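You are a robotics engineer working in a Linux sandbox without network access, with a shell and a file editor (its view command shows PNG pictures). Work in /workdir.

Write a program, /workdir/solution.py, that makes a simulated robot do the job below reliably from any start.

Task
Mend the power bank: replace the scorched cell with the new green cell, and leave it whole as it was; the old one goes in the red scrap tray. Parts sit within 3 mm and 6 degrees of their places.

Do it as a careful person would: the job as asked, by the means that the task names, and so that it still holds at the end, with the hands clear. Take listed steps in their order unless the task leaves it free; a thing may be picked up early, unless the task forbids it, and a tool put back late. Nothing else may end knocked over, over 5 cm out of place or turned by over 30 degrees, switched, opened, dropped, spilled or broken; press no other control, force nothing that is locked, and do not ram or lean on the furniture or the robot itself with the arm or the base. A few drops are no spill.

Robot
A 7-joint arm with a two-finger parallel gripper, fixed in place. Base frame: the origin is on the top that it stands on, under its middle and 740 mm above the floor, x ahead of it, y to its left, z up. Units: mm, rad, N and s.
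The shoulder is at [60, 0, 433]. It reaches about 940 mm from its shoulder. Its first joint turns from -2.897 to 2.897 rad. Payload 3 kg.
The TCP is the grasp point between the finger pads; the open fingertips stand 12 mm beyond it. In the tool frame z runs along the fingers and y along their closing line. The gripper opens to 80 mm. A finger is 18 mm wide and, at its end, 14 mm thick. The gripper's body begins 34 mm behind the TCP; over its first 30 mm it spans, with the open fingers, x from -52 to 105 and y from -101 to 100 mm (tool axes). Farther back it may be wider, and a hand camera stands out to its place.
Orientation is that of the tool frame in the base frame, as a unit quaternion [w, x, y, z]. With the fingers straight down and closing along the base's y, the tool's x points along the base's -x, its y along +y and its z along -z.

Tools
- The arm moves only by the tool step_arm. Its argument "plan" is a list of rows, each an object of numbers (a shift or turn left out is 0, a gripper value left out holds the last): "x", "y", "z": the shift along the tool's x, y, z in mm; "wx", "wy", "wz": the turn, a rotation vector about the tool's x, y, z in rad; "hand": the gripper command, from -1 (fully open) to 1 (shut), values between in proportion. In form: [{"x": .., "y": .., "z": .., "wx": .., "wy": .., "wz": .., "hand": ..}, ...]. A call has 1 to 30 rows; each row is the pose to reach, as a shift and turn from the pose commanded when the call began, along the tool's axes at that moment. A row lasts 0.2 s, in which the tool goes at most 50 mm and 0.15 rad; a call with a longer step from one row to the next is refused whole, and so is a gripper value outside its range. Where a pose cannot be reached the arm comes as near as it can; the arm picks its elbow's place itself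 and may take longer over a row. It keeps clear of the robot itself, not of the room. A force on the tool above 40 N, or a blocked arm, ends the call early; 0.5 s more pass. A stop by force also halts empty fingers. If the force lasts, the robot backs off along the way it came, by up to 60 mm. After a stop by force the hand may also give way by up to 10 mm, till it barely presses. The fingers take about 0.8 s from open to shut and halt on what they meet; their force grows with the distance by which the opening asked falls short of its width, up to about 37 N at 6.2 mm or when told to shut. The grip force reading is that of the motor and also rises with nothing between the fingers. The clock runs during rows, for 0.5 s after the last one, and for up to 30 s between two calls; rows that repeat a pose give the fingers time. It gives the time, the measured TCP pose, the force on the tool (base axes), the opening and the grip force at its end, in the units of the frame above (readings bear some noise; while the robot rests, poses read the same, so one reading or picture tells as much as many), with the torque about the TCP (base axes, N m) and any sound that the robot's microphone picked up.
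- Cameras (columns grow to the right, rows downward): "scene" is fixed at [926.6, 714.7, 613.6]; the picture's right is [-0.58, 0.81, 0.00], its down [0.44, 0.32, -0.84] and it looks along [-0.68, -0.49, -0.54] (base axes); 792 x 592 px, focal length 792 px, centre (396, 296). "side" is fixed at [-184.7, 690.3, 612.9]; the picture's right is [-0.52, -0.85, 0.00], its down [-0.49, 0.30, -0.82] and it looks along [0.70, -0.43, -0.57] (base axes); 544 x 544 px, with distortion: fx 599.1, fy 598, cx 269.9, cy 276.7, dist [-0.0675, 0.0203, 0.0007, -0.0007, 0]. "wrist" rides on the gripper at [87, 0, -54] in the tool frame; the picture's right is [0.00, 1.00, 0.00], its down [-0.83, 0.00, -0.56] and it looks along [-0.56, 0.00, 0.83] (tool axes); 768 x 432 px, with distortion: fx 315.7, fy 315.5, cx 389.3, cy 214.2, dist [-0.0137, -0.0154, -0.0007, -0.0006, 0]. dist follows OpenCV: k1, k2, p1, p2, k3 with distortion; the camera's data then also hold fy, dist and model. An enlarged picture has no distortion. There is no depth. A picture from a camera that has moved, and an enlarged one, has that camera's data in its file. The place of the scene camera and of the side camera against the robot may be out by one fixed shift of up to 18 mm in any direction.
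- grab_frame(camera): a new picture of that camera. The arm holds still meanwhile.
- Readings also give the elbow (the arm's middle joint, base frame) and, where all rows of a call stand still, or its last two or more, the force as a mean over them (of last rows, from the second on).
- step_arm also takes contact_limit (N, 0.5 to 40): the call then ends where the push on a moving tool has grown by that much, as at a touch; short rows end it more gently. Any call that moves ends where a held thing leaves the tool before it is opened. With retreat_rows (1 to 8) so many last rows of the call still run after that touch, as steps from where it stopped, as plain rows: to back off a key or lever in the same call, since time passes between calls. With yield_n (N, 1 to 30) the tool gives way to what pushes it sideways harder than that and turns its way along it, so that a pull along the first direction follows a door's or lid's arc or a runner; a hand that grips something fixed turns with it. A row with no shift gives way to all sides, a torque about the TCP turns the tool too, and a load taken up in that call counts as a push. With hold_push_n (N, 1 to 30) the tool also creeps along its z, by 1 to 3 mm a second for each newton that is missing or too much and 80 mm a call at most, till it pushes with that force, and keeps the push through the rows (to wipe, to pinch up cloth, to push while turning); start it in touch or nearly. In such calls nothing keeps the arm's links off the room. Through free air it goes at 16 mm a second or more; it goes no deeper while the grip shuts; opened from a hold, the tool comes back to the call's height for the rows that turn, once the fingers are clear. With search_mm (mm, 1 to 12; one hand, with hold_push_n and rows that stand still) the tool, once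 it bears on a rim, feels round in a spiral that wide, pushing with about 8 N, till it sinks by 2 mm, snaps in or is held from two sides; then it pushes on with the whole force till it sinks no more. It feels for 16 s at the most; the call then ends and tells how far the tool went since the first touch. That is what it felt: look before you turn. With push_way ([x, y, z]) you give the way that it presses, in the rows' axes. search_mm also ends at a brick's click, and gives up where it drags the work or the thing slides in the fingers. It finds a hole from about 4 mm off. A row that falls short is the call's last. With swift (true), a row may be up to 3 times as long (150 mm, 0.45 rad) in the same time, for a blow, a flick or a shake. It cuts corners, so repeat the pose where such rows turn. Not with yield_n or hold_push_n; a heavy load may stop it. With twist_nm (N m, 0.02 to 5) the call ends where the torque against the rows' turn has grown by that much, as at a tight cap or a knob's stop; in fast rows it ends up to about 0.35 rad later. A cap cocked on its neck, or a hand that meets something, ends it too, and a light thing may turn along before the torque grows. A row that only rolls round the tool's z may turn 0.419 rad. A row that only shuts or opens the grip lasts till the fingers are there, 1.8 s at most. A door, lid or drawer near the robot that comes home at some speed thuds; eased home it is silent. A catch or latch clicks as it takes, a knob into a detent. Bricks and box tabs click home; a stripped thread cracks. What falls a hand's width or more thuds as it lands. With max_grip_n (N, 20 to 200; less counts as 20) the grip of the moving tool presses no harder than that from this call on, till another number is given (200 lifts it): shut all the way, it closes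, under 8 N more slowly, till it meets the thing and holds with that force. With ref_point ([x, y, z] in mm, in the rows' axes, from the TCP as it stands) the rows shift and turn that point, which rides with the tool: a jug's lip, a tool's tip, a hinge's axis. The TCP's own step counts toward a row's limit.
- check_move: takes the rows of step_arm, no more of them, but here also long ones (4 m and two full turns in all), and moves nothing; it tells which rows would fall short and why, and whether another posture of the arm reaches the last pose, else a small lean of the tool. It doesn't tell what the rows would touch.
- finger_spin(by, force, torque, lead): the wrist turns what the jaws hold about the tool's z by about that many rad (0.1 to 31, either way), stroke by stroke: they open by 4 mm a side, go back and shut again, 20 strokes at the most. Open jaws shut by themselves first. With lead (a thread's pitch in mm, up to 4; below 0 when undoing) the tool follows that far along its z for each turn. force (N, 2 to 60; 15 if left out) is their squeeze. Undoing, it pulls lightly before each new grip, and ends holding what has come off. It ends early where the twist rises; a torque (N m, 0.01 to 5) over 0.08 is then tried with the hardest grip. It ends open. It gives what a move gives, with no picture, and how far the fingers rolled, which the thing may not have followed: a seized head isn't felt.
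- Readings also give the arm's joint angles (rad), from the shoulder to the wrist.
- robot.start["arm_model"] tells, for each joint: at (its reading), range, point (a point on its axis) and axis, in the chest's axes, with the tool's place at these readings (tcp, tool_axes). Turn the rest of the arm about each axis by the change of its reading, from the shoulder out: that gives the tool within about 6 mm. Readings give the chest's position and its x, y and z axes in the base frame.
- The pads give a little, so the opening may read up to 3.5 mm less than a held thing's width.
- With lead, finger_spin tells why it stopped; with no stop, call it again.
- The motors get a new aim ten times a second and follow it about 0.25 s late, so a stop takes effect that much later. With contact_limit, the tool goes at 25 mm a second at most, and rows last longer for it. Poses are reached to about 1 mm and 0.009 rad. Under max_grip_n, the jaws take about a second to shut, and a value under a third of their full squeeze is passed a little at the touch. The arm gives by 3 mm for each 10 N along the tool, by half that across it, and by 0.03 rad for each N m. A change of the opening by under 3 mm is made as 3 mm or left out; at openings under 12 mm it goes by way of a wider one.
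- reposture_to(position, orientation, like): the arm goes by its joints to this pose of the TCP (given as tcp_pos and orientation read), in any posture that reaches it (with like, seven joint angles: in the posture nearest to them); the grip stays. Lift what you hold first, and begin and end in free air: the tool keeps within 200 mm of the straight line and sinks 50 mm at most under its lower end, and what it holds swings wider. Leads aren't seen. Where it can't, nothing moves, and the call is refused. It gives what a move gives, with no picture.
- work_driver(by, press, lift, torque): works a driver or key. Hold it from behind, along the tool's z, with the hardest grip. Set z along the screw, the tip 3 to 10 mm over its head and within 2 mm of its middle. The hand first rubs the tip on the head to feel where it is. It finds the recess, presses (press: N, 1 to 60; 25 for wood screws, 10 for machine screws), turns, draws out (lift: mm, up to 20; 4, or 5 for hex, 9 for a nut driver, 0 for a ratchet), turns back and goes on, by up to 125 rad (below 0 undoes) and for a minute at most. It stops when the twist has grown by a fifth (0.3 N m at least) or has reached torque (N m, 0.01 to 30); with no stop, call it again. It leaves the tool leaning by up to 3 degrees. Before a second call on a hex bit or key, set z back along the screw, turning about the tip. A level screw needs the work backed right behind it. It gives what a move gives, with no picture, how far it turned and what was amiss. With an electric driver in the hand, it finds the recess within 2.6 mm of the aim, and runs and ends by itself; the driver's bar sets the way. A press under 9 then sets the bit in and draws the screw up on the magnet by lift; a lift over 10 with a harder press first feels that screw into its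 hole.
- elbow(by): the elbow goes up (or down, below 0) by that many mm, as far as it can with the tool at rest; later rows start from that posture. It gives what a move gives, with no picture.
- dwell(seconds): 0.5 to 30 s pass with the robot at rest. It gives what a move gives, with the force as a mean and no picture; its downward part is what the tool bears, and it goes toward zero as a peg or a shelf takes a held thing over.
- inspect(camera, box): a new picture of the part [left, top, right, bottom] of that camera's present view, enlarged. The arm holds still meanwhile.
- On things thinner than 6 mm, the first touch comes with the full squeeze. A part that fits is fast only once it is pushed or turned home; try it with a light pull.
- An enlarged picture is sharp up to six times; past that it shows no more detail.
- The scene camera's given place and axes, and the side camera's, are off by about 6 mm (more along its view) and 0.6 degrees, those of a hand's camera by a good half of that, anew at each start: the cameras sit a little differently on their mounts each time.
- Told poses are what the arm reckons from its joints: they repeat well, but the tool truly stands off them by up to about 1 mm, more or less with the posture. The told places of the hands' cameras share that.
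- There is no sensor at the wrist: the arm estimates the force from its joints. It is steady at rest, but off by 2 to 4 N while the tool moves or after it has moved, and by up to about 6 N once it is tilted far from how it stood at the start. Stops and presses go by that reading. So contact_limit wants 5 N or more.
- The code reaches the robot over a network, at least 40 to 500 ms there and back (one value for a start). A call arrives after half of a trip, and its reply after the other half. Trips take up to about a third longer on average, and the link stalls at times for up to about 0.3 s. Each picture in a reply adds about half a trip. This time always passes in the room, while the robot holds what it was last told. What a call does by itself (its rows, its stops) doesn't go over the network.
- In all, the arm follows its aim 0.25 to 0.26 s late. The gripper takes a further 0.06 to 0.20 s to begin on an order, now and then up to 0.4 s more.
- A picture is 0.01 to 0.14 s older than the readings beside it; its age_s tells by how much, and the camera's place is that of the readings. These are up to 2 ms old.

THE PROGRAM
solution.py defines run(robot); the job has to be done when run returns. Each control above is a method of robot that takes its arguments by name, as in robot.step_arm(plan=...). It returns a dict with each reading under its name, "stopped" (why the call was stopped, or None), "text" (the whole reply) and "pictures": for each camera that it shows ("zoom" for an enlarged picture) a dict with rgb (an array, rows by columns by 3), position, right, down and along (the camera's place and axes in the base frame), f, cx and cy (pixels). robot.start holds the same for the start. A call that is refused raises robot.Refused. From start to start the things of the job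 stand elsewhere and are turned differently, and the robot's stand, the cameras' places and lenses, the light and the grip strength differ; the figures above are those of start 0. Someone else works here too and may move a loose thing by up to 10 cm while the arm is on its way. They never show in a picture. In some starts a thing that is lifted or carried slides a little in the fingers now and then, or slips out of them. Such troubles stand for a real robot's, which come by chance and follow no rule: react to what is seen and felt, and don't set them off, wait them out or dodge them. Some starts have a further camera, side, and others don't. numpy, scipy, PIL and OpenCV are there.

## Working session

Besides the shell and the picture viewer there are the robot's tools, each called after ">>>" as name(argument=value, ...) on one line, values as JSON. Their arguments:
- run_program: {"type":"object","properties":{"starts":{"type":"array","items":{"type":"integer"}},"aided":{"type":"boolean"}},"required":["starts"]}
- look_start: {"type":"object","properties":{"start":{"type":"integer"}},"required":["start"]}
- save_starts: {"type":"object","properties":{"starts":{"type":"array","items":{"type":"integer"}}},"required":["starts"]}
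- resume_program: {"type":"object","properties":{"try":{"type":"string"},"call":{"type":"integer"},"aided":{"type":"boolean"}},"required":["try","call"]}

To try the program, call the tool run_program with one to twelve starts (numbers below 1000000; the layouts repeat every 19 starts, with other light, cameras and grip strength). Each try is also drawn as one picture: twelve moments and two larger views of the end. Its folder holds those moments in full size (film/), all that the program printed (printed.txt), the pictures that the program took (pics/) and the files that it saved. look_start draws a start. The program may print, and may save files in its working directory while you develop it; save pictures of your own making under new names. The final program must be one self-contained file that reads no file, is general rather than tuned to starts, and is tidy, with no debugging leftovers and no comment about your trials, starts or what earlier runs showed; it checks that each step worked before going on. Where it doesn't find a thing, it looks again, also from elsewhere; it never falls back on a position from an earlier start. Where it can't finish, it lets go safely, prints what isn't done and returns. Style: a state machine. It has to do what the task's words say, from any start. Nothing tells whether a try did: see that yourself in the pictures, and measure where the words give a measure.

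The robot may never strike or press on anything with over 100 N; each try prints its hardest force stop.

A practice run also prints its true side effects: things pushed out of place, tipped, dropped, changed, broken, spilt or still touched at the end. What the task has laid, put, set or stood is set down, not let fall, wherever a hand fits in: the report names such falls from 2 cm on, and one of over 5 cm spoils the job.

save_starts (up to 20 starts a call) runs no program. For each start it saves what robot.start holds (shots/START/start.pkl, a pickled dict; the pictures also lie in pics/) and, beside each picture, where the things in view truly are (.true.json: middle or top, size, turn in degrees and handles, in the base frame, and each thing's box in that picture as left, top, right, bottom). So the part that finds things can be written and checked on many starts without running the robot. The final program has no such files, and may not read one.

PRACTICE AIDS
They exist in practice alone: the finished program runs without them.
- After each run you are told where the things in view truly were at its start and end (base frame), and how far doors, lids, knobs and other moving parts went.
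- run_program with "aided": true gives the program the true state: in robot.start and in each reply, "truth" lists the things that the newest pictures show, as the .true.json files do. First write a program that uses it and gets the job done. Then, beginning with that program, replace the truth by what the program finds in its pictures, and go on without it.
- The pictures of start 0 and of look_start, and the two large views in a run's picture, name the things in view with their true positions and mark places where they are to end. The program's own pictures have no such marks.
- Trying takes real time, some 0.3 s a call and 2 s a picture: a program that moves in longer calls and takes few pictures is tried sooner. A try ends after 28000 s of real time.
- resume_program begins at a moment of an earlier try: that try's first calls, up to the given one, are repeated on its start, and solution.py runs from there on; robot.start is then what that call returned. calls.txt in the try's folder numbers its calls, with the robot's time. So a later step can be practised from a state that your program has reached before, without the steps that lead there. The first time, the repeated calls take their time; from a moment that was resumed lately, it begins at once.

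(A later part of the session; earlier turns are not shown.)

>>> run_program(starts=[7024,7025,7026,7027,7028,7029,7030,7031,7032,7033,7034,7035])

```text
start 7024: the program ran to its end; ended at 294 s after 212 calls; force stops 0; side effects: none; picture: runs/073_start7024/film.png
truly, at the start (base frame, mm): green cell middle [259.0, 257.0, 15.0], turned -98.0 degrees; power bank lid middle [475.0, 280.0, 49.0], turned -180.0 degrees; red scrap tray top [290.0, 365.0, 10.0], turned -180.0 degrees; power bank leaflet middle [488.0, -27.0, 133.0], turned 174.0 degrees; clamped power bank middle [475.0, 280.0, 29.0], turned -180.0 degrees; blue job board middle [475.0, 265.0, 9.0], turned -180.0 degrees; scrap tray middle [290.0, 365.0, 19.0], turned -180.0 degrees
truly, at the end (base frame, mm): green cell middle [492.0, 296.0, 45.0], turned 180.0 degrees; power bank lid middle [475.0, 280.0, 49.0], turned -180.0 degrees; scorched cell middle [290.0, 366.0, 19.0], turned 180.0 degrees; red scrap tray top [290.0, 365.0, 10.0], turned 180.0 degrees; clamped power bank middle [475.0, 280.0, 29.0], turned 180.0 degrees; blue job board middle [475.0, 265.0, 9.0], turned -180.0 degrees; scrap tray middle [290.0, 365.0, 19.0], turned 180.0 degrees; power bank leaflet middle [488.0, -27.0, 133.0], turned 174.0 degrees
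The power bank is mended and the scorched cell is in the scrap tray.

start 7025: the program ran to its end; ended at 244 s after 225 calls; force stops 0; side effects: none; picture: runs/073_start7025/film.png
truly, at the start (base frame, mm): green cell middle [244.0, 615.0, 15.0], turned 120.0 degrees; power bank lid middle [230.0, 375.0, 49.0], turned 90.0 degrees; red scrap tray top [315.0, 560.0, 10.0], turned 90.0 degrees; clamped power bank middle [230.0, 375.0, 29.0], turned 90.0 degrees; blue job board middle [215.0, 375.0, 9.0], turned 90.0 degrees; scrap tray middle [315.0, 560.0, 19.0], turned 90.0 degrees; power bank leaflet middle [-64.0, 483.0, 133.0], turned 93.0 degrees
truly, at the end (base frame, mm): green cell middle [245.0, 359.0, 45.0], turned 90.0 degrees; power bank lid middle [230.0, 375.0, 49.0], turned 90.0 degrees; scorched cell middle [312.0, 559.0, 19.0], turned 90.0 degrees; red scrap tray top [315.0, 560.0, 10.0], turned 90.0 degrees; clamped power bank middle [230.0, 375.0, 29.0], turned 90.0 degrees; blue job board middle [215.0, 375.0, 9.0], turned 90.0 degrees; scrap tray middle [315.0, 560.0, 19.0], turned 90.0 degrees; power bank leaflet middle [-64.0, 483.0, 133.0], turned 93.0 degrees
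The power bank is mended and the scorched cell is in the scrap tray.

start 7026: the program ran to its end; ended at 304 s after 217 calls; force stops 0; side effects: none; picture: runs/073_start7026/film.png
truly, at the start (base frame, mm): green cell middle [250.0, 243.0, 17.0], turned -25.0 degrees; power bank lid middle [475.0, 280.0, 49.0], turned -180.0 degrees; red scrap tray top [290.0, 365.0, 10.0], turned -180.0 degrees; clamped power bank middle [475.0, 280.0, 29.0], turned -180.0 degrees; blue job board middle [475.0, 265.0, 9.0], turned -180.0 degrees; power bank leaflet middle [378.0, -24.0, 133.0], turned 174.0 degrees; scrap tray middle [290.0, 365.0, 19.0], turned -180.0 degrees
truly, at the end (base frame, mm): green cell middle [491.0, 296.0, 45.0], turned -180.0 degrees; power bank lid middle [475.0, 280.0, 49.0], turned 180.0 degrees; scorched cell middle [289.0, 364.0, 19.0], turned -180.0 degrees; red scrap tray top [290.0, 365.0, 10.0], turned -180.0 degrees; clamped power bank middle [475.0, 280.0, 29.0], turned 180.0 degrees; blue job board middle [475.0, 265.0, 9.0], turned 180.0 degrees; scrap tray middle [290.0, 365.0, 19.0], turned -180.0 degrees; power bank leaflet middle [378.0, -24.0, 133.0], turned 174.0 degrees
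The power bank is mended and the scorched cell is in the scrap tray.

start 7027: the program ran to its end; ended at 375 s after 256 calls; force stops 0; side effects: none; picture: runs/073_start7027/film.png
truly, at the start (base frame, mm): green cell middle [262.0, -6.0, 15.0], turned -122.0 degrees; power bank lid middle [463.0, -138.0, 49.0], turned 135.0 degrees; red scrap tray top [392.0, 53.0, 10.0], turned 135.0 degrees; power bank leaflet middle [232.0, -331.0, 133.0], turned 136.0 degrees; clamped power bank middle [463.0, -138.0, 29.0], turned 135.0 degrees; blue job board middle [453.0, -148.0, 9.0], turned 135.0 degrees
truly, at the end (base frame, mm): green cell middle [486.0, -139.0, 45.0], turned 135.0 degrees; power bank lid middle [463.0, -138.0, 49.0], turned 135.0 degrees; scorched cell middle [392.0, 55.0, 19.0], turned 135.0 degrees; red scrap tray top [392.0, 53.0, 10.0], turned 135.0 degrees; clamped power bank middle [463.0, -138.0, 29.0], turned 135.0 degrees; blue job board middle [453.0, -148.0, 9.0], turned 135.0 degrees; scrap tray middle [392.0, 53.0, 19.0], turned 135.0 degrees; power bank leaflet middle [232.0, -331.0, 133.0], turned 136.0 degrees
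While putting in the new cell: the new cell has to be gripped anew.
The power bank is mended and the scorched cell is in the scrap tray.

start 7028: the program ran to its end; ended at 235 s after 221 calls; force stops 0; side effects: none; picture: runs/073_start7028/film.png
truly, at the start (base frame, mm): green cell middle [203.0, 274.0, 15.0], turned -27.0 degrees; power bank lid middle [425.0, 280.0, 49.0], turned -180.0 degrees; red scrap tray top [240.0, 365.0, 10.0], turned -180.0 degrees; power bank leaflet middle [421.0, -36.0, 133.0], turned -177.0 degrees; clamped power bank middle [425.0, 280.0, 29.0], turned -180.0 degrees; blue job board middle [425.0, 265.0, 9.0], turned -180.0 degrees
truly, at the end (base frame, mm): green cell middle [442.0, 295.0, 45.0], turned -180.0 degrees; power bank lid middle [425.0, 280.0, 49.0], turned 180.0 degrees; scorched cell middle [241.0, 364.0, 19.0], turned 180.0 degrees; red scrap tray top [240.0, 365.0, 10.0], turned -180.0 degrees; clamped power bank middle [425.0, 280.0, 29.0], turned -180.0 degrees; blue job board middle [425.0, 265.0, 9.0], turned -180.0 degrees; scrap tray middle [240.0, 365.0, 19.0], turned -180.0 degrees; power bank leaflet middle [421.0, -36.0, 133.0], turned -177.0 degrees
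The power bank is mended and the scorched cell is in the scrap tray.

start 7029: the program ran to its end; ended at 226 s after 212 calls; force stops 0; side effects: none; picture: runs/073_start7029/film.png
truly, at the start (base frame, mm): green cell middle [479.0, 391.0, 15.0], turned -71.0 degrees; power bank lid middle [475.0, 280.0, 49.0], turned -180.0 degrees; red scrap tray top [290.0, 365.0, 10.0], turned -180.0 degrees; clamped power bank middle [475.0, 280.0, 29.0], turned -180.0 degrees; power bank leaflet middle [407.0, -38.0, 133.0], turned 178.0 degrees; blue job board middle [475.0, 265.0, 9.0], turned -180.0 degrees; scrap tray middle [290.0, 365.0, 19.0], turned -180.0 degrees
truly, at the end (base frame, mm): green cell middle [491.0, 295.0, 45.0], turned -180.0 degrees; power bank lid middle [475.0, 280.0, 49.0], turned -180.0 degrees; scorched cell middle [290.0, 368.0, 19.0], turned 180.0 degrees; red scrap tray top [290.0, 365.0, 10.0], turned 180.0 degrees; clamped power bank middle [475.0, 280.0, 29.0], turned -180.0 degrees; blue job board middle [475.0, 265.0, 9.0], turned -180.0 degrees; scrap tray middle [290.0, 365.0, 19.0], turned 180.0 degrees; power bank leaflet middle [407.0, -38.0, 133.0], turned 178.0 degrees
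The power bank is mended and the scorched cell is in the scrap tray.

start 7030: the program ran to its end; ended at 248 s after 215 calls; force stops 0; side effects: none; picture: runs/073_start7030/film.png
truly, at the start (base frame, mm): green cell middle [235.0, 282.0, 15.0], turned 173.0 degrees; power bank lid middle [475.0, 280.0, 49.0], turned -180.0 degrees; red scrap tray top [290.0, 365.0, 10.0], turned -180.0 degrees; scrap tray middle [290.0, 365.0, 19.0], turned -180.0 degrees; clamped power bank middle [475.0, 280.0, 29.0], turned -180.0 degrees; blue job board middle [475.0, 265.0, 9.0], turned -180.0 degrees
truly, at the end (base frame, mm): green cell middle [491.0, 295.0, 45.0], turned -180.0 degrees; power bank lid middle [475.0, 280.0, 49.0], turned -180.0 degrees; scorched cell middle [288.0, 364.0, 19.0], turned -180.0 degrees; red scrap tray top [290.0, 365.0, 10.0], turned -180.0 degrees; clamped power bank middle [475.0, 280.0, 29.0], turned -180.0 degrees; blue job board middle [475.0, 265.0, 9.0], turned 180.0 degrees; scrap tray middle [290.0, 365.0, 19.0], turned -180.0 degrees; power bank leaflet middle [397.0, -27.0, 133.0], turned 171.0 degrees
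The power bank is mended and the scorched cell is in the scrap tray.

start 7031: the program ran to its end; ended at 300 s after 224 calls; force stops 0; side effects: none; picture: runs/073_start7031/film.png
truly, at the start (base frame, mm): green cell middle [293.0, -49.0, 15.0], turned -162.0 degrees; power bank lid middle [499.0, -173.0, 49.0], turned 135.0 degrees; red scrap tray top [428.0, 18.0, 10.0], turned 135.0 degrees; clamped power bank middle [499.0, -173.0, 29.0], turned 135.0 degrees; blue job board middle [488.0, -184.0, 9.0], turned 135.0 degrees; scrap tray middle [428.0, 18.0, 19.0], turned 135.0 degrees; power bank leaflet middle [329.0, -427.0, 133.0], turned 129.0 degrees
truly, at the end (base frame, mm): green cell middle [520.0, -174.0, 45.0], turned 135.0 degrees; power bank lid middle [499.0, -173.0, 49.0], turned 135.0 degrees; scorched cell middle [428.0, 18.0, 19.0], turned 135.0 degrees; red scrap tray top [428.0, 18.0, 10.0], turned 135.0 degrees; clamped power bank middle [499.0, -173.0, 29.0], turned 135.0 degrees; blue job board middle [488.0, -184.0, 9.0], turned 135.0 degrees; scrap tray middle [428.0, 18.0, 19.0], turned 135.0 degrees; power bank leaflet middle [329.0, -427.0, 133.0], turned 129.0 degrees
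The power bank is mended and the scorched cell is in the scrap tray.

start 7032: the program ran to its end; ended at 331 s after 283 calls; force stops 0; side effects: none; picture: runs/073_start7032/film.png
truly, at the start (base frame, mm): green cell middle [214.0, 267.0, 15.0], turned -85.0 degrees; power bank lid middle [425.0, 280.0, 49.0], turned -180.0 degrees; red scrap tray top [240.0, 365.0, 10.0], turned -180.0 degrees; scrap tray middle [240.0, 365.0, 19.0], turned -180.0 degrees
truly, at the end (base frame, mm): green cell middle [441.0, 295.0, 45.0], turned -180.0 degrees; power bank lid middle [425.0, 280.0, 49.0], turned 180.0 degrees; scorched cell middle [240.0, 365.0, 19.0], turned 180.0 degrees; red scrap tray top [240.0, 365.0, 10.0], turned 180.0 degrees; clamped power bank middle [425.0, 280.0, 29.0], turned -180.0 degrees; blue job board middle [425.0, 265.0, 9.0], turned 180.0 degrees; scrap tray middle [240.0, 365.0, 19.0], turned 180.0 degrees; power bank leaflet middle [401.0, -27.0, 133.0], turned 172.0 degrees
While putting in the new cell: the new cell is not where it was expected.
While putting in the new cell: the new cell has to be gripped anew.
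The power bank is mended and the scorched cell is in the scrap tray.

start 7033: the program ran to its end; ended at 273 s after 250 calls; force stops 0; side effects: none; picture: runs/073_start7033/film.png
truly, at the start (base frame, mm): green cell middle [580.0, 143.0, 15.0], turned 89.0 degrees; power bank lid middle [475.0, 180.0, 49.0], turned -180.0 degrees; red scrap tray top [290.0, 265.0, 10.0], turned -180.0 degrees; scrap tray middle [290.0, 265.0, 19.0], turned -180.0 degrees; clamped power bank middle [475.0, 180.0, 29.0], turned -180.0 degrees; blue job board middle [475.0, 165.0, 9.0], turned -180.0 degrees
truly, at the end (base frame, mm): green cell middle [491.0, 195.0, 45.0], turned 180.0 degrees; power bank lid middle [475.0, 180.0, 49.0], turned 180.0 degrees; scorched cell middle [288.0, 262.0, 19.0], turned -180.0 degrees; red scrap tray top [290.0, 265.0, 10.0], turned 180.0 degrees; clamped power bank middle [475.0, 180.0, 29.0], turned 180.0 degrees; blue job board middle [475.0, 165.0, 9.0], turned 180.0 degrees; scrap tray middle [290.0, 265.0, 19.0], turned 180.0 degrees; power bank leaflet middle [499.0, -126.0, 133.0], turned 174.0 degrees
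While putting in the new cell: the new cell has to be gripped anew.
The power bank is mended and the scorched cell is in the scrap tray.

start 7034: the program ran to its end; ended at 262 s after 238 calls; force stops 0; side effects: none; picture: runs/073_start7034/film.png
truly, at the start (base frame, mm): green cell middle [303.0, -61.0, 15.0], turned 24.0 degrees; power bank lid middle [499.0, -173.0, 49.0], turned 135.0 degrees; red scrap tray top [428.0, 18.0, 10.0], turned 135.0 degrees; clamped power bank middle [499.0, -173.0, 29.0], turned 135.0 degrees; scrap tray middle [428.0, 18.0, 19.0], turned 135.0 degrees; blue job board middle [488.0, -184.0, 9.0], turned 135.0 degrees; power bank leaflet middle [279.0, -404.0, 133.0], turned 129.0 degrees
truly, at the end (base frame, mm): green cell middle [521.0, -174.0, 45.0], turned 135.0 degrees; power bank lid middle [499.0, -173.0, 49.0], turned 135.0 degrees; scorched cell middle [428.0, 17.0, 19.0], turned 135.0 degrees; red scrap tray top [428.0, 18.0, 10.0], turned 135.0 degrees; clamped power bank middle [499.0, -173.0, 29.0], turned 135.0 degrees; blue job board middle [488.0, -184.0, 9.0], turned 135.0 degrees; scrap tray middle [428.0, 18.0, 19.0], turned 135.0 degrees; power bank leaflet middle [279.0, -404.0, 133.0], turned 129.0 degrees
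While putting in the new cell: the new cell has to be gripped anew.
The power bank is mended and the scorched cell is in the scrap tray.

start 7035: the program ran to its end; ended at 290 s after 235 calls; force stops 0; side effects: none; picture: runs/073_start7035/film.png
truly, at the start (base frame, mm): green cell middle [241.0, 280.0, 15.0], turned 134.0 degrees; power bank lid middle [475.0, 280.0, 49.0], turned -180.0 degrees; red scrap tray top [290.0, 365.0, 10.0], turned -180.0 degrees; power bank leaflet middle [585.0, -38.0, 133.0], turned 172.0 degrees
truly, at the end (base frame, mm): green cell middle [491.0, 295.0, 45.0], turned 180.0 degrees; power bank lid middle [475.0, 280.0, 49.0], turned -180.0 degrees; scorched cell middle [289.0, 366.0, 19.0], turned -180.0 degrees; red scrap tray top [290.0, 365.0, 10.0], turned -180.0 degrees; clamped power bank middle [475.0, 280.0, 29.0], turned 180.0 degrees; blue job board middle [475.0, 265.0, 9.0], turned 180.0 degrees; scrap tray middle [290.0, 365.0, 19.0], turned -180.0 degrees; power bank leaflet middle [585.0, -38.0, 133.0], turned 172.0 degrees
While putting the scorched cell in the scrap tray: the scorched cell has left the fingers.
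The power bank is mended and the scorched cell is in the scrap tray.
```

```bash
cd /workdir && cmp solution.py tmp/final_073.py && echo same && wc -l solution.py && ls runs | tail -15 && python3 -c "import ast;ast.parse(open('solution.py').read());print('ok')" && grep -nE "open\(|pickle|truth|imwrite|\.save\(|start [0-9]|trial|run [0-9]" solution.py | head
```

```text
same
1759 solution.py
071_start7023
072_start7016
072_start7023
073_start7024
073_start7025
073_start7026
073_start7027
073_start7028
073_start7029
073_start7030
073_start7031
073_start7032
073_start7033
073_start7034
073_start7035
ok
```

View /workdir/runs/073_start7035/film.png

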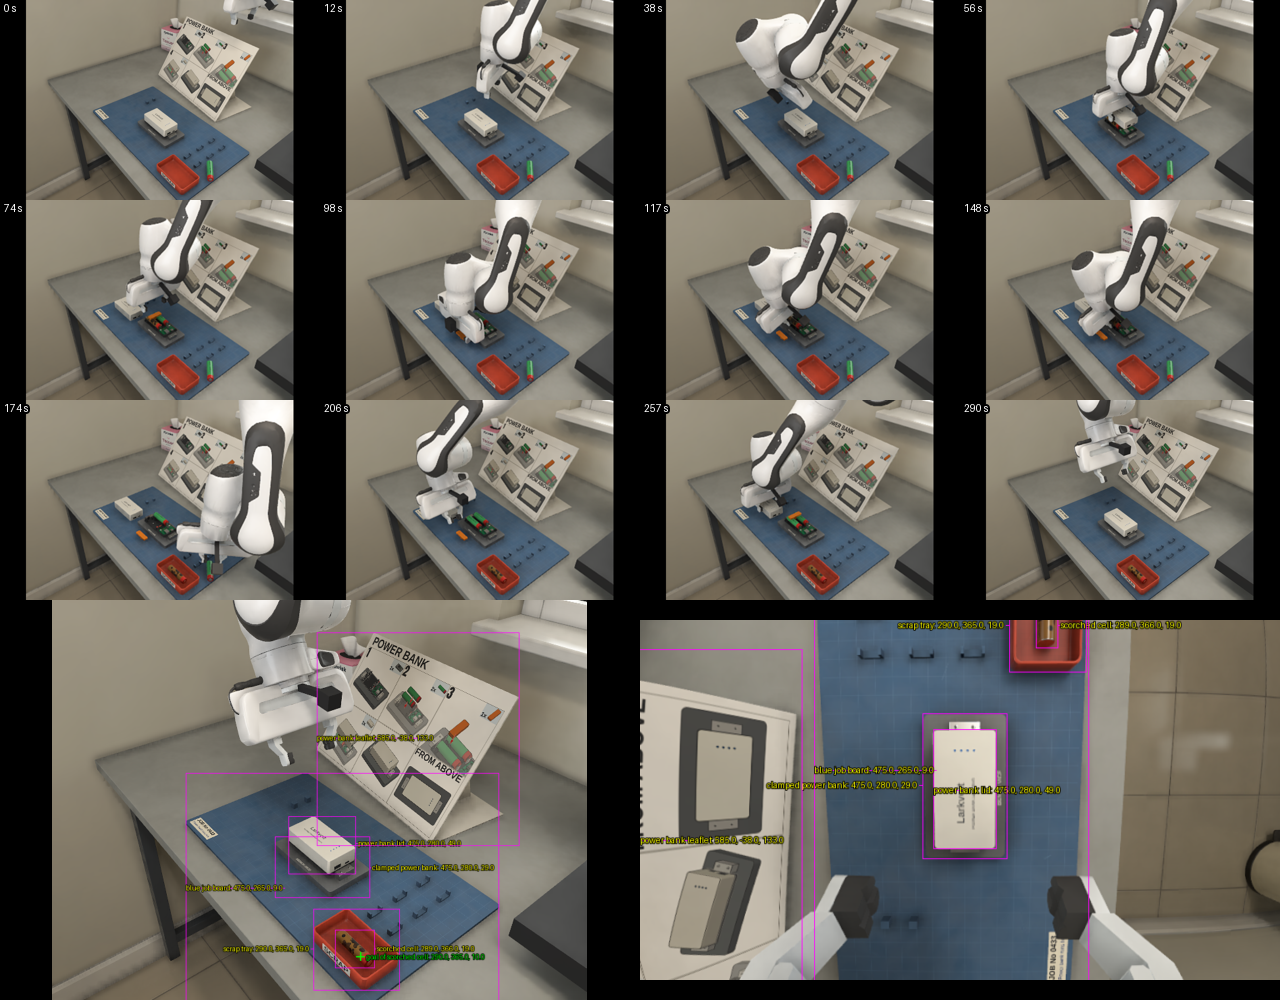

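>>> run_program(starts=[7036,7037,7038,7039,7040,7041,7042,7043,7044,7045,7046,7047])

```text
start 7036: the program ran to its end; ended at 282 s after 238 calls; force stops 0; side effects: none; picture: runs/074_start7036/film.png
truly, at the start (base frame, mm): green cell middle [278.0, 209.0, 15.0], turned 162.0 degrees; power bank lid middle [475.0, 280.0, 49.0], turned -180.0 degrees; red scrap tray top [290.0, 365.0, 10.0], turned -180.0 degrees; power bank leaflet middle [515.0, -20.0, 133.0], turned -180.0 degrees; clamped power bank middle [475.0, 280.0, 29.0], turned -180.0 degrees; blue job board middle [475.0, 265.0, 9.0], turned -180.0 degrees; scrap tray middle [290.0, 365.0, 19.0], turned -180.0 degrees
truly, at the end (base frame, mm): green cell middle [491.0, 295.0, 45.0], turned -180.0 degrees; power bank lid middle [475.0, 280.0, 49.0], turned 180.0 degrees; scorched cell middle [290.0, 362.0, 19.0], turned -180.0 degrees; red scrap tray top [290.0, 365.0, 10.0], turned 180.0 degrees; clamped power bank middle [475.0, 280.0, 29.0], turned 180.0 degrees; blue job board middle [475.0, 265.0, 9.0], turned 180.0 degrees; scrap tray middle [290.0, 365.0, 19.0], turned 180.0 degrees; power bank leaflet middle [515.0, -20.0, 133.0], turned -180.0 degrees
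While putting in the new cell: the new cell has to be gripped anew.
The power bank is mended and the scorched cell is in the scrap tray.

start 7037: the program ran to its end; ended at 285 s after 211 calls; force stops 0; side effects: none; picture: runs/074_start7037/film.png
truly, at the start (base frame, mm): green cell middle [253.0, -23.0, 15.0], turned 83.0 degrees; power bank lid middle [463.0, -138.0, 49.0], turned 135.0 degrees; red scrap tray top [392.0, 53.0, 10.0], turned 135.0 degrees; clamped power bank middle [463.0, -138.0, 29.0], turned 135.0 degrees; blue job board middle [453.0, -148.0, 9.0], turned 135.0 degrees; scrap tray middle [392.0, 53.0, 19.0], turned 135.0 degrees; power bank leaflet middle [199.0, -325.0, 133.0], turned 139.0 degrees
truly, at the end (base frame, mm): green cell middle [486.0, -137.0, 45.0], turned 135.0 degrees; power bank lid middle [463.0, -138.0, 49.0], turned 135.0 degrees; scorched cell middle [391.0, 51.0, 19.0], turned 135.0 degrees; red scrap tray top [392.0, 53.0, 10.0], turned 135.0 degrees; clamped power bank middle [463.0, -138.0, 29.0], turned 135.0 degrees; blue job board middle [453.0, -148.0, 9.0], turned 135.0 degrees; scrap tray middle [392.0, 53.0, 19.0], turned 135.0 degrees; power bank leaflet middle [199.0, -325.0, 133.0], turned 139.0 degrees
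The power bank is mended and the scorched cell is in the scrap tray.

start 7038: the program ran to its end; ended at 333 s after 295 calls; force stops 0; side effects: none; picture: runs/074_start7038/film.png
truly, at the start (base frame, mm): green cell middle [248.0, 211.0, 15.0], turned 42.0 degrees; power bank lid middle [475.0, 280.0, 49.0], turned -180.0 degrees; red scrap tray top [290.0, 365.0, 10.0], turned -180.0 degrees; scrap tray middle [290.0, 365.0, 19.0], turned -180.0 degrees; clamped power bank middle [475.0, 280.0, 29.0], turned -180.0 degrees; blue job board middle [475.0, 265.0, 9.0], turned -180.0 degrees
truly, at the end (base frame, mm): green cell middle [491.0, 295.0, 45.0], turned 180.0 degrees; power bank lid middle [475.0, 280.0, 49.0], turned 180.0 degrees; scorched cell middle [289.0, 361.0, 19.0], turned -180.0 degrees; red scrap tray top [290.0, 365.0, 10.0], turned 180.0 degrees; clamped power bank middle [475.0, 280.0, 29.0], turned 180.0 degrees; blue job board middle [475.0, 265.0, 9.0], turned -180.0 degrees; scrap tray middle [290.0, 365.0, 19.0], turned 180.0 degrees; power bank leaflet middle [456.0, -24.0, 133.0], turned -175.0 degrees
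While putting the strap back: the strap has to be gripped anew.
While putting the strap back: the strap has to be gripped anew.
The power bank is mended and the scorched cell is in the scrap tray.

start 7039: the program ran to its end; ended at 315 s after 238 calls; force stops 0; side effects: none; picture: runs/074_start7039/film.png
truly, at the start (base frame, mm): green cell middle [373.0, 320.0, 15.0], turned -88.0 degrees; power bank lid middle [475.0, 280.0, 49.0], turned -180.0 degrees; red scrap tray top [240.0, 288.0, 10.0], turned -87.0 degrees; scrap tray middle [240.0, 288.0, 19.0], turned -87.0 degrees
truly, at the end (base frame, mm): green cell middle [491.0, 295.0, 45.0], turned 180.0 degrees; power bank lid middle [475.0, 280.0, 49.0], turned -180.0 degrees; scorched cell middle [243.0, 288.0, 19.0], turned -87.0 degrees; red scrap tray top [240.0, 288.0, 10.0], turned -87.0 degrees; clamped power bank middle [475.0, 280.0, 29.0], turned -180.0 degrees; blue job board middle [475.0, 265.0, 9.0], turned -180.0 degrees; scrap tray middle [240.0, 288.0, 19.0], turned -87.0 degrees; power bank leaflet middle [446.0, -37.0, 133.0], turned -172.0 degrees
While putting in the new cell: the new cell has to be gripped anew.
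The power bank is mended and the scorched cell is in the scrap tray.

start 7040: the program ran to its end; ended at 278 s after 214 calls; force stops 0; side effects: none; picture: runs/074_start7040/film.png
truly, at the start (base frame, mm): green cell middle [247.0, 254.0, 15.0], turned 16.0 degrees; power bank lid middle [475.0, 280.0, 49.0], turned -180.0 degrees; red scrap tray top [290.0, 365.0, 10.0], turned -180.0 degrees; scrap tray middle [290.0, 365.0, 19.0], turned -180.0 degrees; clamped power bank middle [475.0, 280.0, 29.0], turned -180.0 degrees; blue job board middle [475.0, 265.0, 9.0], turned -180.0 degrees
truly, at the end (base frame, mm): green cell middle [491.0, 295.0, 45.0], turned 180.0 degrees; power bank lid middle [475.0, 280.0, 49.0], turned 180.0 degrees; scorched cell middle [290.0, 362.0, 19.0], turned 180.0 degrees; red scrap tray top [290.0, 365.0, 10.0], turned 180.0 degrees; clamped power bank middle [475.0, 280.0, 29.0], turned 180.0 degrees; blue job board middle [475.0, 265.0, 9.0], turned -180.0 degrees; scrap tray middle [290.0, 365.0, 19.0], turned 180.0 degrees; power bank leaflet middle [539.0, -22.0, 133.0], turned -175.0 degrees
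The power bank is mended and the scorched cell is in the scrap tray.

start 7041: the program ran to its end; ended at 258 s after 224 calls; force stops 0; side effects: none; picture: runs/074_start7041/film.png
truly, at the start (base frame, mm): green cell middle [242.0, 267.0, 15.0], turned -51.0 degrees; power bank lid middle [475.0, 280.0, 49.0], turned -180.0 degrees; red scrap tray top [290.0, 365.0, 10.0], turned -180.0 degrees; scrap tray middle [290.0, 365.0, 19.0], turned -180.0 degrees; clamped power bank middle [475.0, 280.0, 29.0], turned -180.0 degrees; blue job board middle [475.0, 265.0, 9.0], turned -180.0 degrees
truly, at the end (base frame, mm): green cell middle [491.0, 296.0, 45.0], turned -180.0 degrees; power bank lid middle [475.0, 280.0, 49.0], turned 180.0 degrees; scorched cell middle [289.0, 366.0, 19.0], turned -180.0 degrees; red scrap tray top [290.0, 365.0, 10.0], turned 180.0 degrees; clamped power bank middle [475.0, 280.0, 29.0], turned -180.0 degrees; blue job board middle [475.0, 265.0, 9.0], turned -180.0 degrees; scrap tray middle [290.0, 365.0, 19.0], turned 180.0 degrees; power bank leaflet middle [441.0, -34.0, 133.0], turned 178.0 degrees
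The power bank is mended and the scorched cell is in the scrap tray.

start 7042: the program ran to its end; ended at 299 s after 321 calls; force stops 0; side effects: none; picture: runs/074_start7042/film.png
truly, at the start (base frame, mm): green cell middle [187.0, 266.0, 15.0], turned -28.0 degrees; power bank lid middle [425.0, 280.0, 49.0], turned -180.0 degrees; red scrap tray top [240.0, 365.0, 10.0], turned -180.0 degrees; power bank leaflet middle [505.0, -23.0, 133.0], turned 175.0 degrees; clamped power bank middle [425.0, 280.0, 29.0], turned -180.0 degrees; blue job board middle [425.0, 265.0, 9.0], turned -180.0 degrees
truly, at the end (base frame, mm): green cell middle [441.0, 295.0, 45.0], turned -180.0 degrees; power bank lid middle [425.0, 280.0, 49.0], turned 180.0 degrees; scorched cell middle [239.0, 363.0, 19.0], turned 180.0 degrees; red scrap tray top [240.0, 365.0, 10.0], turned -180.0 degrees; clamped power bank middle [425.0, 280.0, 29.0], turned 180.0 degrees; blue job board middle [425.0, 265.0, 9.0], turned 180.0 degrees; scrap tray middle [240.0, 365.0, 19.0], turned -180.0 degrees; power bank leaflet middle [505.0, -23.0, 133.0], turned 175.0 degrees
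While putting in the new cell: the new cell has to be gripped anew.
The power bank is mended and the scorched cell is in the scrap tray.

start 7043: the program ran to its end; ended at 295 s after 276 calls; force stops 0; side effects: none; picture: runs/074_start7043/film.png
truly, at the start (base frame, mm): green cell middle [259.0, 257.0, 15.0], turned -98.0 degrees; power bank lid middle [475.0, 280.0, 49.0], turned -180.0 degrees; red scrap tray top [290.0, 365.0, 10.0], turned -180.0 degrees; scrap tray middle [290.0, 365.0, 19.0], turned -180.0 degrees; clamped power bank middle [475.0, 280.0, 29.0], turned -180.0 degrees; blue job board middle [475.0, 265.0, 9.0], turned -180.0 degrees
truly, at the end (base frame, mm): green cell middle [491.0, 296.0, 45.0], turned 180.0 degrees; power bank lid middle [475.0, 280.0, 49.0], turned -180.0 degrees; scorched cell middle [288.0, 366.0, 19.0], turned -180.0 degrees; red scrap tray top [290.0, 365.0, 10.0], turned -180.0 degrees; clamped power bank middle [475.0, 280.0, 29.0], turned -180.0 degrees; blue job board middle [475.0, 265.0, 9.0], turned 180.0 degrees; scrap tray middle [290.0, 365.0, 19.0], turned -180.0 degrees; power bank leaflet middle [488.0, -27.0, 133.0], turned 174.0 degrees
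While putting in the new cell: the new cell has left the fingers.
While putting in the new cell: the fingers met something on the way to the new cell.
While putting in the new cell: the new cell has to be gripped anew.
The power bank is mended and the scorched cell is in the scrap tray.

start 7044: the program ran to its end; ended at 244 s after 214 calls; force stops 0; side effects: none; picture: runs/074_start7044/film.png
truly, at the start (base frame, mm): green cell middle [244.0, 615.0, 15.0], turned 120.0 degrees; power bank lid middle [230.0, 375.0, 49.0], turned 90.0 degrees; red scrap tray top [315.0, 560.0, 10.0], turned 90.0 degrees; clamped power bank middle [230.0, 375.0, 29.0], turned 90.0 degrees; power bank leaflet middle [-64.0, 483.0, 133.0], turned 93.0 degrees; blue job board middle [215.0, 375.0, 9.0], turned 90.0 degrees; scrap tray middle [315.0, 560.0, 19.0], turned 90.0 degrees
truly, at the end (base frame, mm): green cell middle [245.0, 359.0, 45.0], turned 90.0 degrees; power bank lid middle [230.0, 375.0, 49.0], turned 90.0 degrees; scorched cell middle [314.0, 559.0, 19.0], turned 90.0 degrees; red scrap tray top [315.0, 560.0, 10.0], turned 90.0 degrees; clamped power bank middle [230.0, 375.0, 29.0], turned 90.0 degrees; blue job board middle [215.0, 375.0, 9.0], turned 90.0 degrees; scrap tray middle [315.0, 560.0, 19.0], turned 90.0 degrees; power bank leaflet middle [-64.0, 483.0, 133.0], turned 93.0 degrees
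The power bank is mended and the scorched cell is in the scrap tray.

start 7045: the program ran to its end; ended at 233 s after 215 calls; force stops 0; side effects: none; picture: runs/074_start7045/film.png
truly, at the start (base frame, mm): green cell middle [250.0, 243.0, 17.0], turned -25.0 degrees; power bank lid middle [475.0, 280.0, 49.0], turned -180.0 degrees; red scrap tray top [290.0, 365.0, 10.0], turned -180.0 degrees; power bank leaflet middle [378.0, -24.0, 133.0], turned 174.0 degrees; clamped power bank middle [475.0, 280.0, 29.0], turned -180.0 degrees; blue job board middle [475.0, 265.0, 9.0], turned -180.0 degrees; scrap tray middle [290.0, 365.0, 19.0], turned -180.0 degrees
truly, at the end (base frame, mm): green cell middle [491.0, 295.0, 45.0], turned -180.0 degrees; power bank lid middle [475.0, 280.0, 49.0], turned -180.0 degrees; scorched cell middle [290.0, 366.0, 19.0], turned 180.0 degrees; red scrap tray top [290.0, 365.0, 10.0], turned 180.0 degrees; clamped power bank middle [475.0, 280.0, 29.0], turned -180.0 degrees; blue job board middle [475.0, 265.0, 9.0], turned 180.0 degrees; scrap tray middle [290.0, 365.0, 19.0], turned 180.0 degrees; power bank leaflet middle [378.0, -24.0, 133.0], turned 174.0 degrees
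The power bank is mended and the scorched cell is in the scrap tray.

start 7046: the program ran to its end; ended at 355 s after 251 calls; force stops 0; side effects: none; picture: runs/074_start7046/film.png
truly, at the start (base frame, mm): green cell middle [262.0, -6.0, 15.0], turned -122.0 degrees; power bank lid middle [463.0, -138.0, 49.0], turned 135.0 degrees; red scrap tray top [392.0, 53.0, 10.0], turned 135.0 degrees; power bank leaflet middle [232.0, -331.0, 133.0], turned 136.0 degrees; clamped power bank middle [463.0, -138.0, 29.0], turned 135.0 degrees; blue job board middle [453.0, -148.0, 9.0], turned 135.0 degrees
truly, at the end (base frame, mm): green cell middle [485.0, -138.0, 45.0], turned 135.0 degrees; power bank lid middle [463.0, -138.0, 49.0], turned 135.0 degrees; scorched cell middle [391.0, 53.0, 19.0], turned 135.0 degrees; red scrap tray top [392.0, 53.0, 10.0], turned 135.0 degrees; clamped power bank middle [463.0, -138.0, 29.0], turned 135.0 degrees; blue job board middle [453.0, -148.0, 9.0], turned 135.0 degrees; scrap tray middle [392.0, 53.0, 19.0], turned 135.0 degrees; power bank leaflet middle [232.0, -331.0, 133.0], turned 136.0 degrees
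While putting in the new cell: the new cell is not where it was expected.
While putting in the new cell: the new cell has to be gripped anew.
The power bank is mended and the scorched cell is in the scrap tray.

start 7047: the program ran to its end; ended at 265 s after 234 calls; force stops 0; side effects: none; picture: runs/074_start7047/film.png
truly, at the start (base frame, mm): green cell middle [203.0, 274.0, 15.0], turned -27.0 degrees; power bank lid middle [425.0, 280.0, 49.0], turned -180.0 degrees; red scrap tray top [240.0, 365.0, 10.0], turned -180.0 degrees; clamped power bank middle [425.0, 280.0, 29.0], turned -180.0 degrees; blue job board middle [425.0, 265.0, 9.0], turned -180.0 degrees; scrap tray middle [240.0, 365.0, 19.0], turned -180.0 degrees; power bank leaflet middle [421.0, -36.0, 133.0], turned -177.0 degrees
truly, at the end (base frame, mm): green cell middle [442.0, 296.0, 45.0], turned -180.0 degrees; power bank lid middle [425.0, 280.0, 49.0], turned 180.0 degrees; scorched cell middle [240.0, 362.0, 19.0], turned 180.0 degrees; red scrap tray top [240.0, 365.0, 10.0], turned 180.0 degrees; clamped power bank middle [425.0, 280.0, 29.0], turned -180.0 degrees; blue job board middle [425.0, 265.0, 9.0], turned 180.0 degrees; scrap tray middle [240.0, 365.0, 19.0], turned 180.0 degrees; power bank leaflet middle [421.0, -36.0, 133.0], turned -177.0 degrees
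The power bank is mended and the scorched cell is in the scrap tray.
```

View /workdir/runs/074_start7043/film.png

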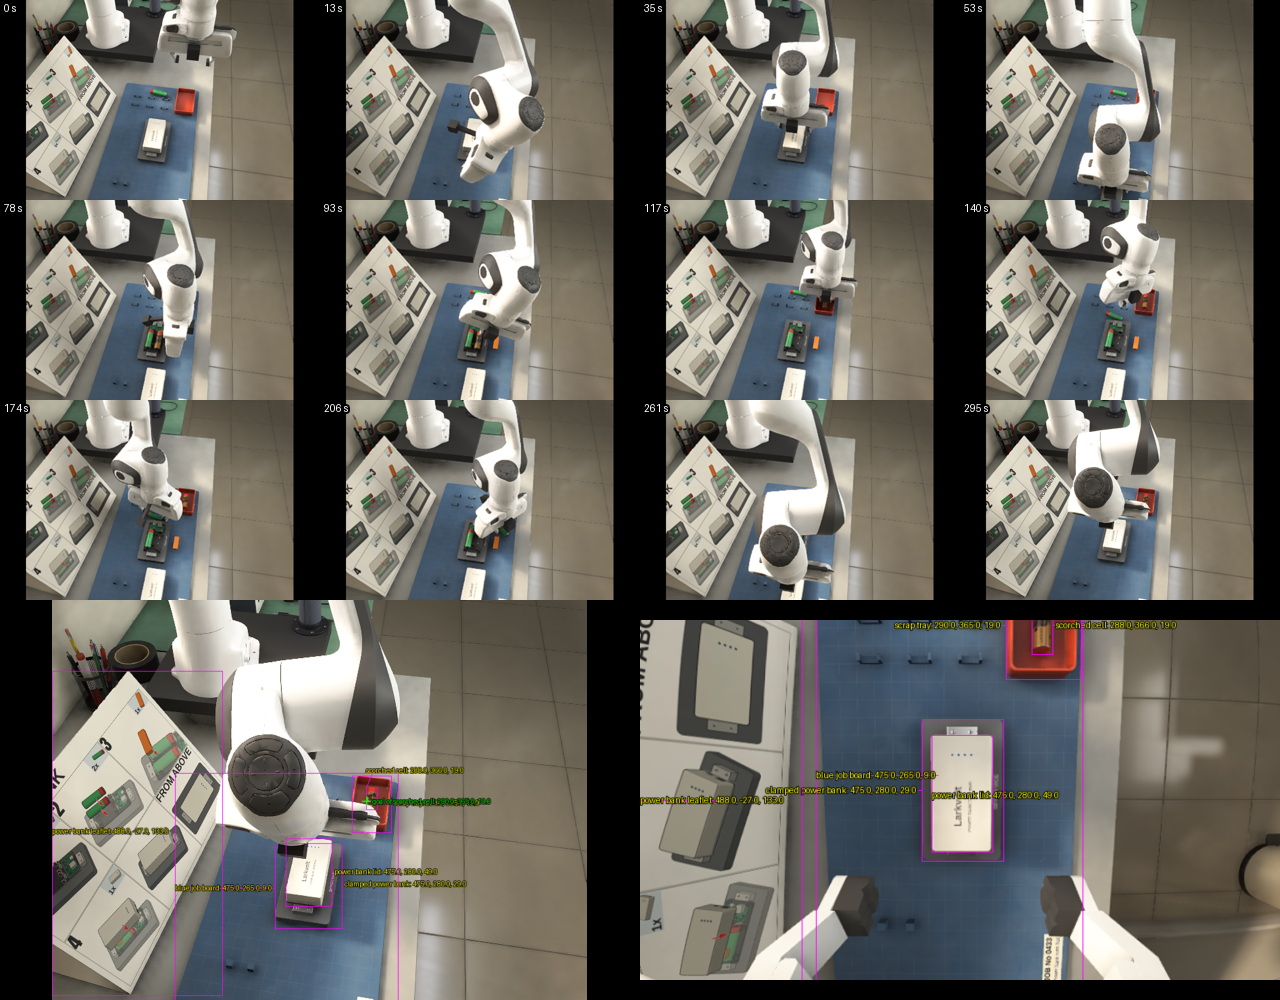

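View /workdir/runs/074_start7038/film.png

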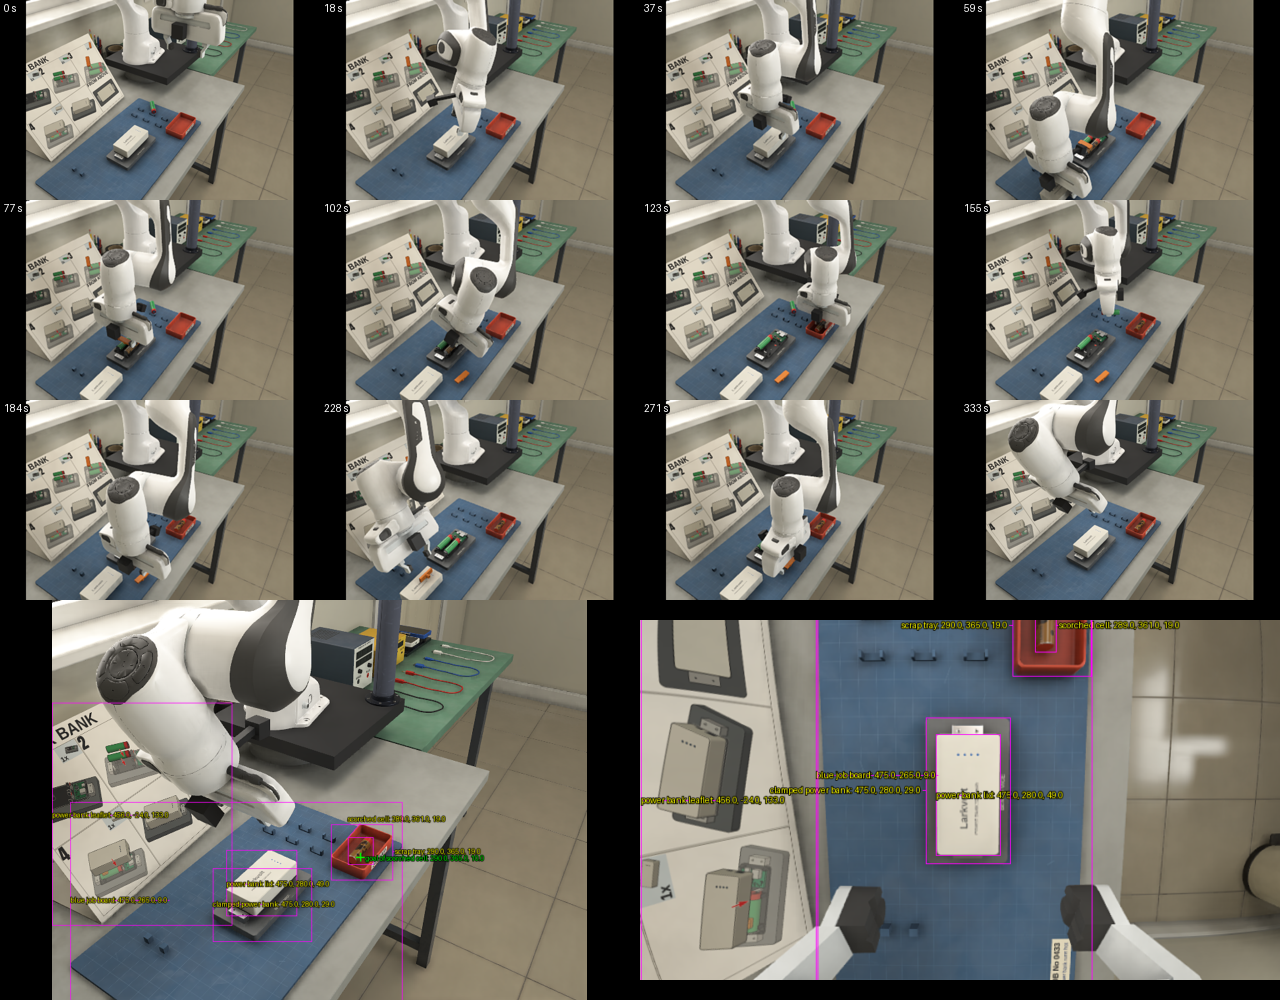

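```bash
cd /workdir && cmp solution.py tmp/final_073.py && echo same; for d in runs/073_* runs/074_*; do echo "$d: $(grep -v 'is mended' $d/printed.txt | tr '\n' '|')"; done; ls runs/074_start7038/pics | wc -l; cat tmp/a.py
```

```text
same
runs/073_start7024: 
runs/073_start7025: 
runs/073_start7026: 
runs/073_start7027: While putting in the new cell: the new cell has to be gripped anew.|
runs/073_start7028: 
runs/073_start7029: 
runs/073_start7030: 
runs/073_start7031: 
runs/073_start7032: While putting in the new cell: the new cell is not where it was expected.|While putting in the new cell: the new cell has to be gripped anew.|
runs/073_start7033: While putting in the new cell: the new cell has to be gripped anew.|
runs/073_start7034: While putting in the new cell: the new cell has to be gripped anew.|
runs/073_start7035: While putting the scorched cell in the scrap tray: the scorched cell has left the fingers.|
runs/074_start7036: While putting in the new cell: the new cell has to be gripped anew.|
runs/074_start7037: 
runs/074_start7038: While putting the strap back: the strap has to be gripped anew.|While putting the strap back: the strap has to be gripped anew.|
runs/074_start7039: While putting in the new cell: the new cell has to be gripped anew.|
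runs/074_start7040: 
runs/074_start7041: 
runs/074_start7042: While putting in the new cell: the new cell has to be gripped anew.|
runs/074_start7043: While putting in the new cell: the new cell has left the fingers.|While putting in the new cell: the fingers met something on the way to the new cell.|While putting in the new cell: the new cell has to be gripped anew.|
runs/074_start7044: 
runs/074_start7045: 
runs/074_start7046: While putting in the new cell: the new cell is not where it was expected.|While putting in the new cell: the new cell has to be gripped anew.|
runs/074_start7047: 
156
import glob,cv2,numpy as np,sys
fs=sorted(glob.glob(f'/workdir/runs/{sys.argv[1]}/pics/*_zoom.png'),key=lambda f:int(f.split('/')[-1].split('_')[0]))
print(len(fs))
fs=fs[int(sys.argv[2]):int(sys.argv[3])]
ims=[]
for f in fs:
    im=cv2.resize(cv2.imread(f),(384,216),interpolation=cv2.INTER_AREA); cv2.putText(im,f.split('/')[-1][:4],(4,18),0,.6,(0,255,255),2); ims.append(im)
while len(ims)%4: ims.append(ims[0]*0)
cv2.imwrite('/workdir/tmp/m.png',np.vstack([np.hstack(ims[i:i+4]) for i in range(0,len(ims),4)]))
```

```bash
cd /workdir && python3 tmp/a.py 074_start7038 0 1; awk '{print}' runs/074_start7038/calls.txt | cut -c1-170 | sed -n 150,262p
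```

```text
74
150 172.6 s step_arm
151 172.7 s inspect
152 173.0 s check_move
153 174.6 s step_arm
154 174.7 s inspect
155 174.9 s inspect
156 175.1 s check_move
157 178.9 s step_arm
158 179.0 s inspect
159 180.7 s inspect
160 180.9 s check_move
161 184.1 s step_arm
162 184.2 s inspect
163 184.8 s check_move
164 188.6 s step_arm
165 188.7 s inspect
166 190.3 s step_arm
167 191.4 s step_arm
168 193.4 s step_arm
169 194.4 s step_arm
170 196.0 s step_arm
171 197.0 s step_arm
172 199.2 s step_arm
173 200.2 s step_arm
174 200.4 s inspect
175 201.1 s check_move
176 204.7 s step_arm
177 204.8 s inspect
178 205.9 s step_arm
179 207.7 s step_arm
180 209.8 s step_arm
181 210.6 s step_arm
182 211.6 s step_arm
183 212.8 s step_arm
184 212.9 s check_move
185 215.3 s step_arm
186 215.4 s inspect
187 215.6 s inspect
188 215.8 s check_move
189 219.6 s step_arm
190 219.7 s inspect
191 220.6 s inspect
192 220.8 s check_move
193 223.9 s step_arm
194 224.1 s inspect
195 224.7 s check_move
196 226.5 s step_arm
197 226.7 s inspect
198 227.8 s step_arm
199 228.8 s step_arm
200 230.4 s step_arm
201 231.4 s step_arm
202 232.9 s step_arm
203 233.9 s step_arm
204 236.1 s step_arm
205 237.1 s step_arm
206 237.2 s inspect
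207 238.0 s check_move
208 241.6 s step_arm
209 241.7 s inspect
210 242.8 s step_arm
211 244.8 s step_arm
212 247.4 s step_arm
213 248.2 s step_arm
214 249.2 s step_arm
215 250.4 s step_arm
216 251.4 s step_arm
217 251.5 s check_move
218 252.9 s step_arm
219 253.0 s inspect
220 253.2 s inspect
221 253.4 s check_move
222 257.2 s step_arm
223 257.3 s inspect
224 258.3 s inspect
225 258.5 s check_move
226 261.7 s step_arm
227 261.8 s inspect
228 262.4 s check_move
229 263.4 s step_arm
230 263.5 s inspect
231 264.4 s step_arm
232 265.4 s step_arm
233 267.0 s step_arm
234 268.0 s step_arm
235 268.9 s step_arm
236 269.7 s step_arm
237 270.4 s step_arm
238 271.3 s step_arm
239 272.1 s step_arm
240 272.9 s step_arm
241 274.6 s step_arm
242 275.6 s step_arm
243 277.8 s step_arm
244 279.0 s step_arm
245 279.1 s inspect
246 279.3 s check_move
247 283.9 s step_arm
248 284.0 s inspect
249 284.2 s inspect
250 285.3 s step_arm
251 287.8 s step_arm
252 290.7 s step_arm
253 291.5 s step_arm
254 292.5 s step_arm
255 293.7 s step_arm
256 293.8 s inspect
257 294.0 s check_move
258 295.6 s step_arm
259 295.7 s inspect
260 295.9 s check_move
261 297.3 s step_arm
262 297.4 s inspect
```

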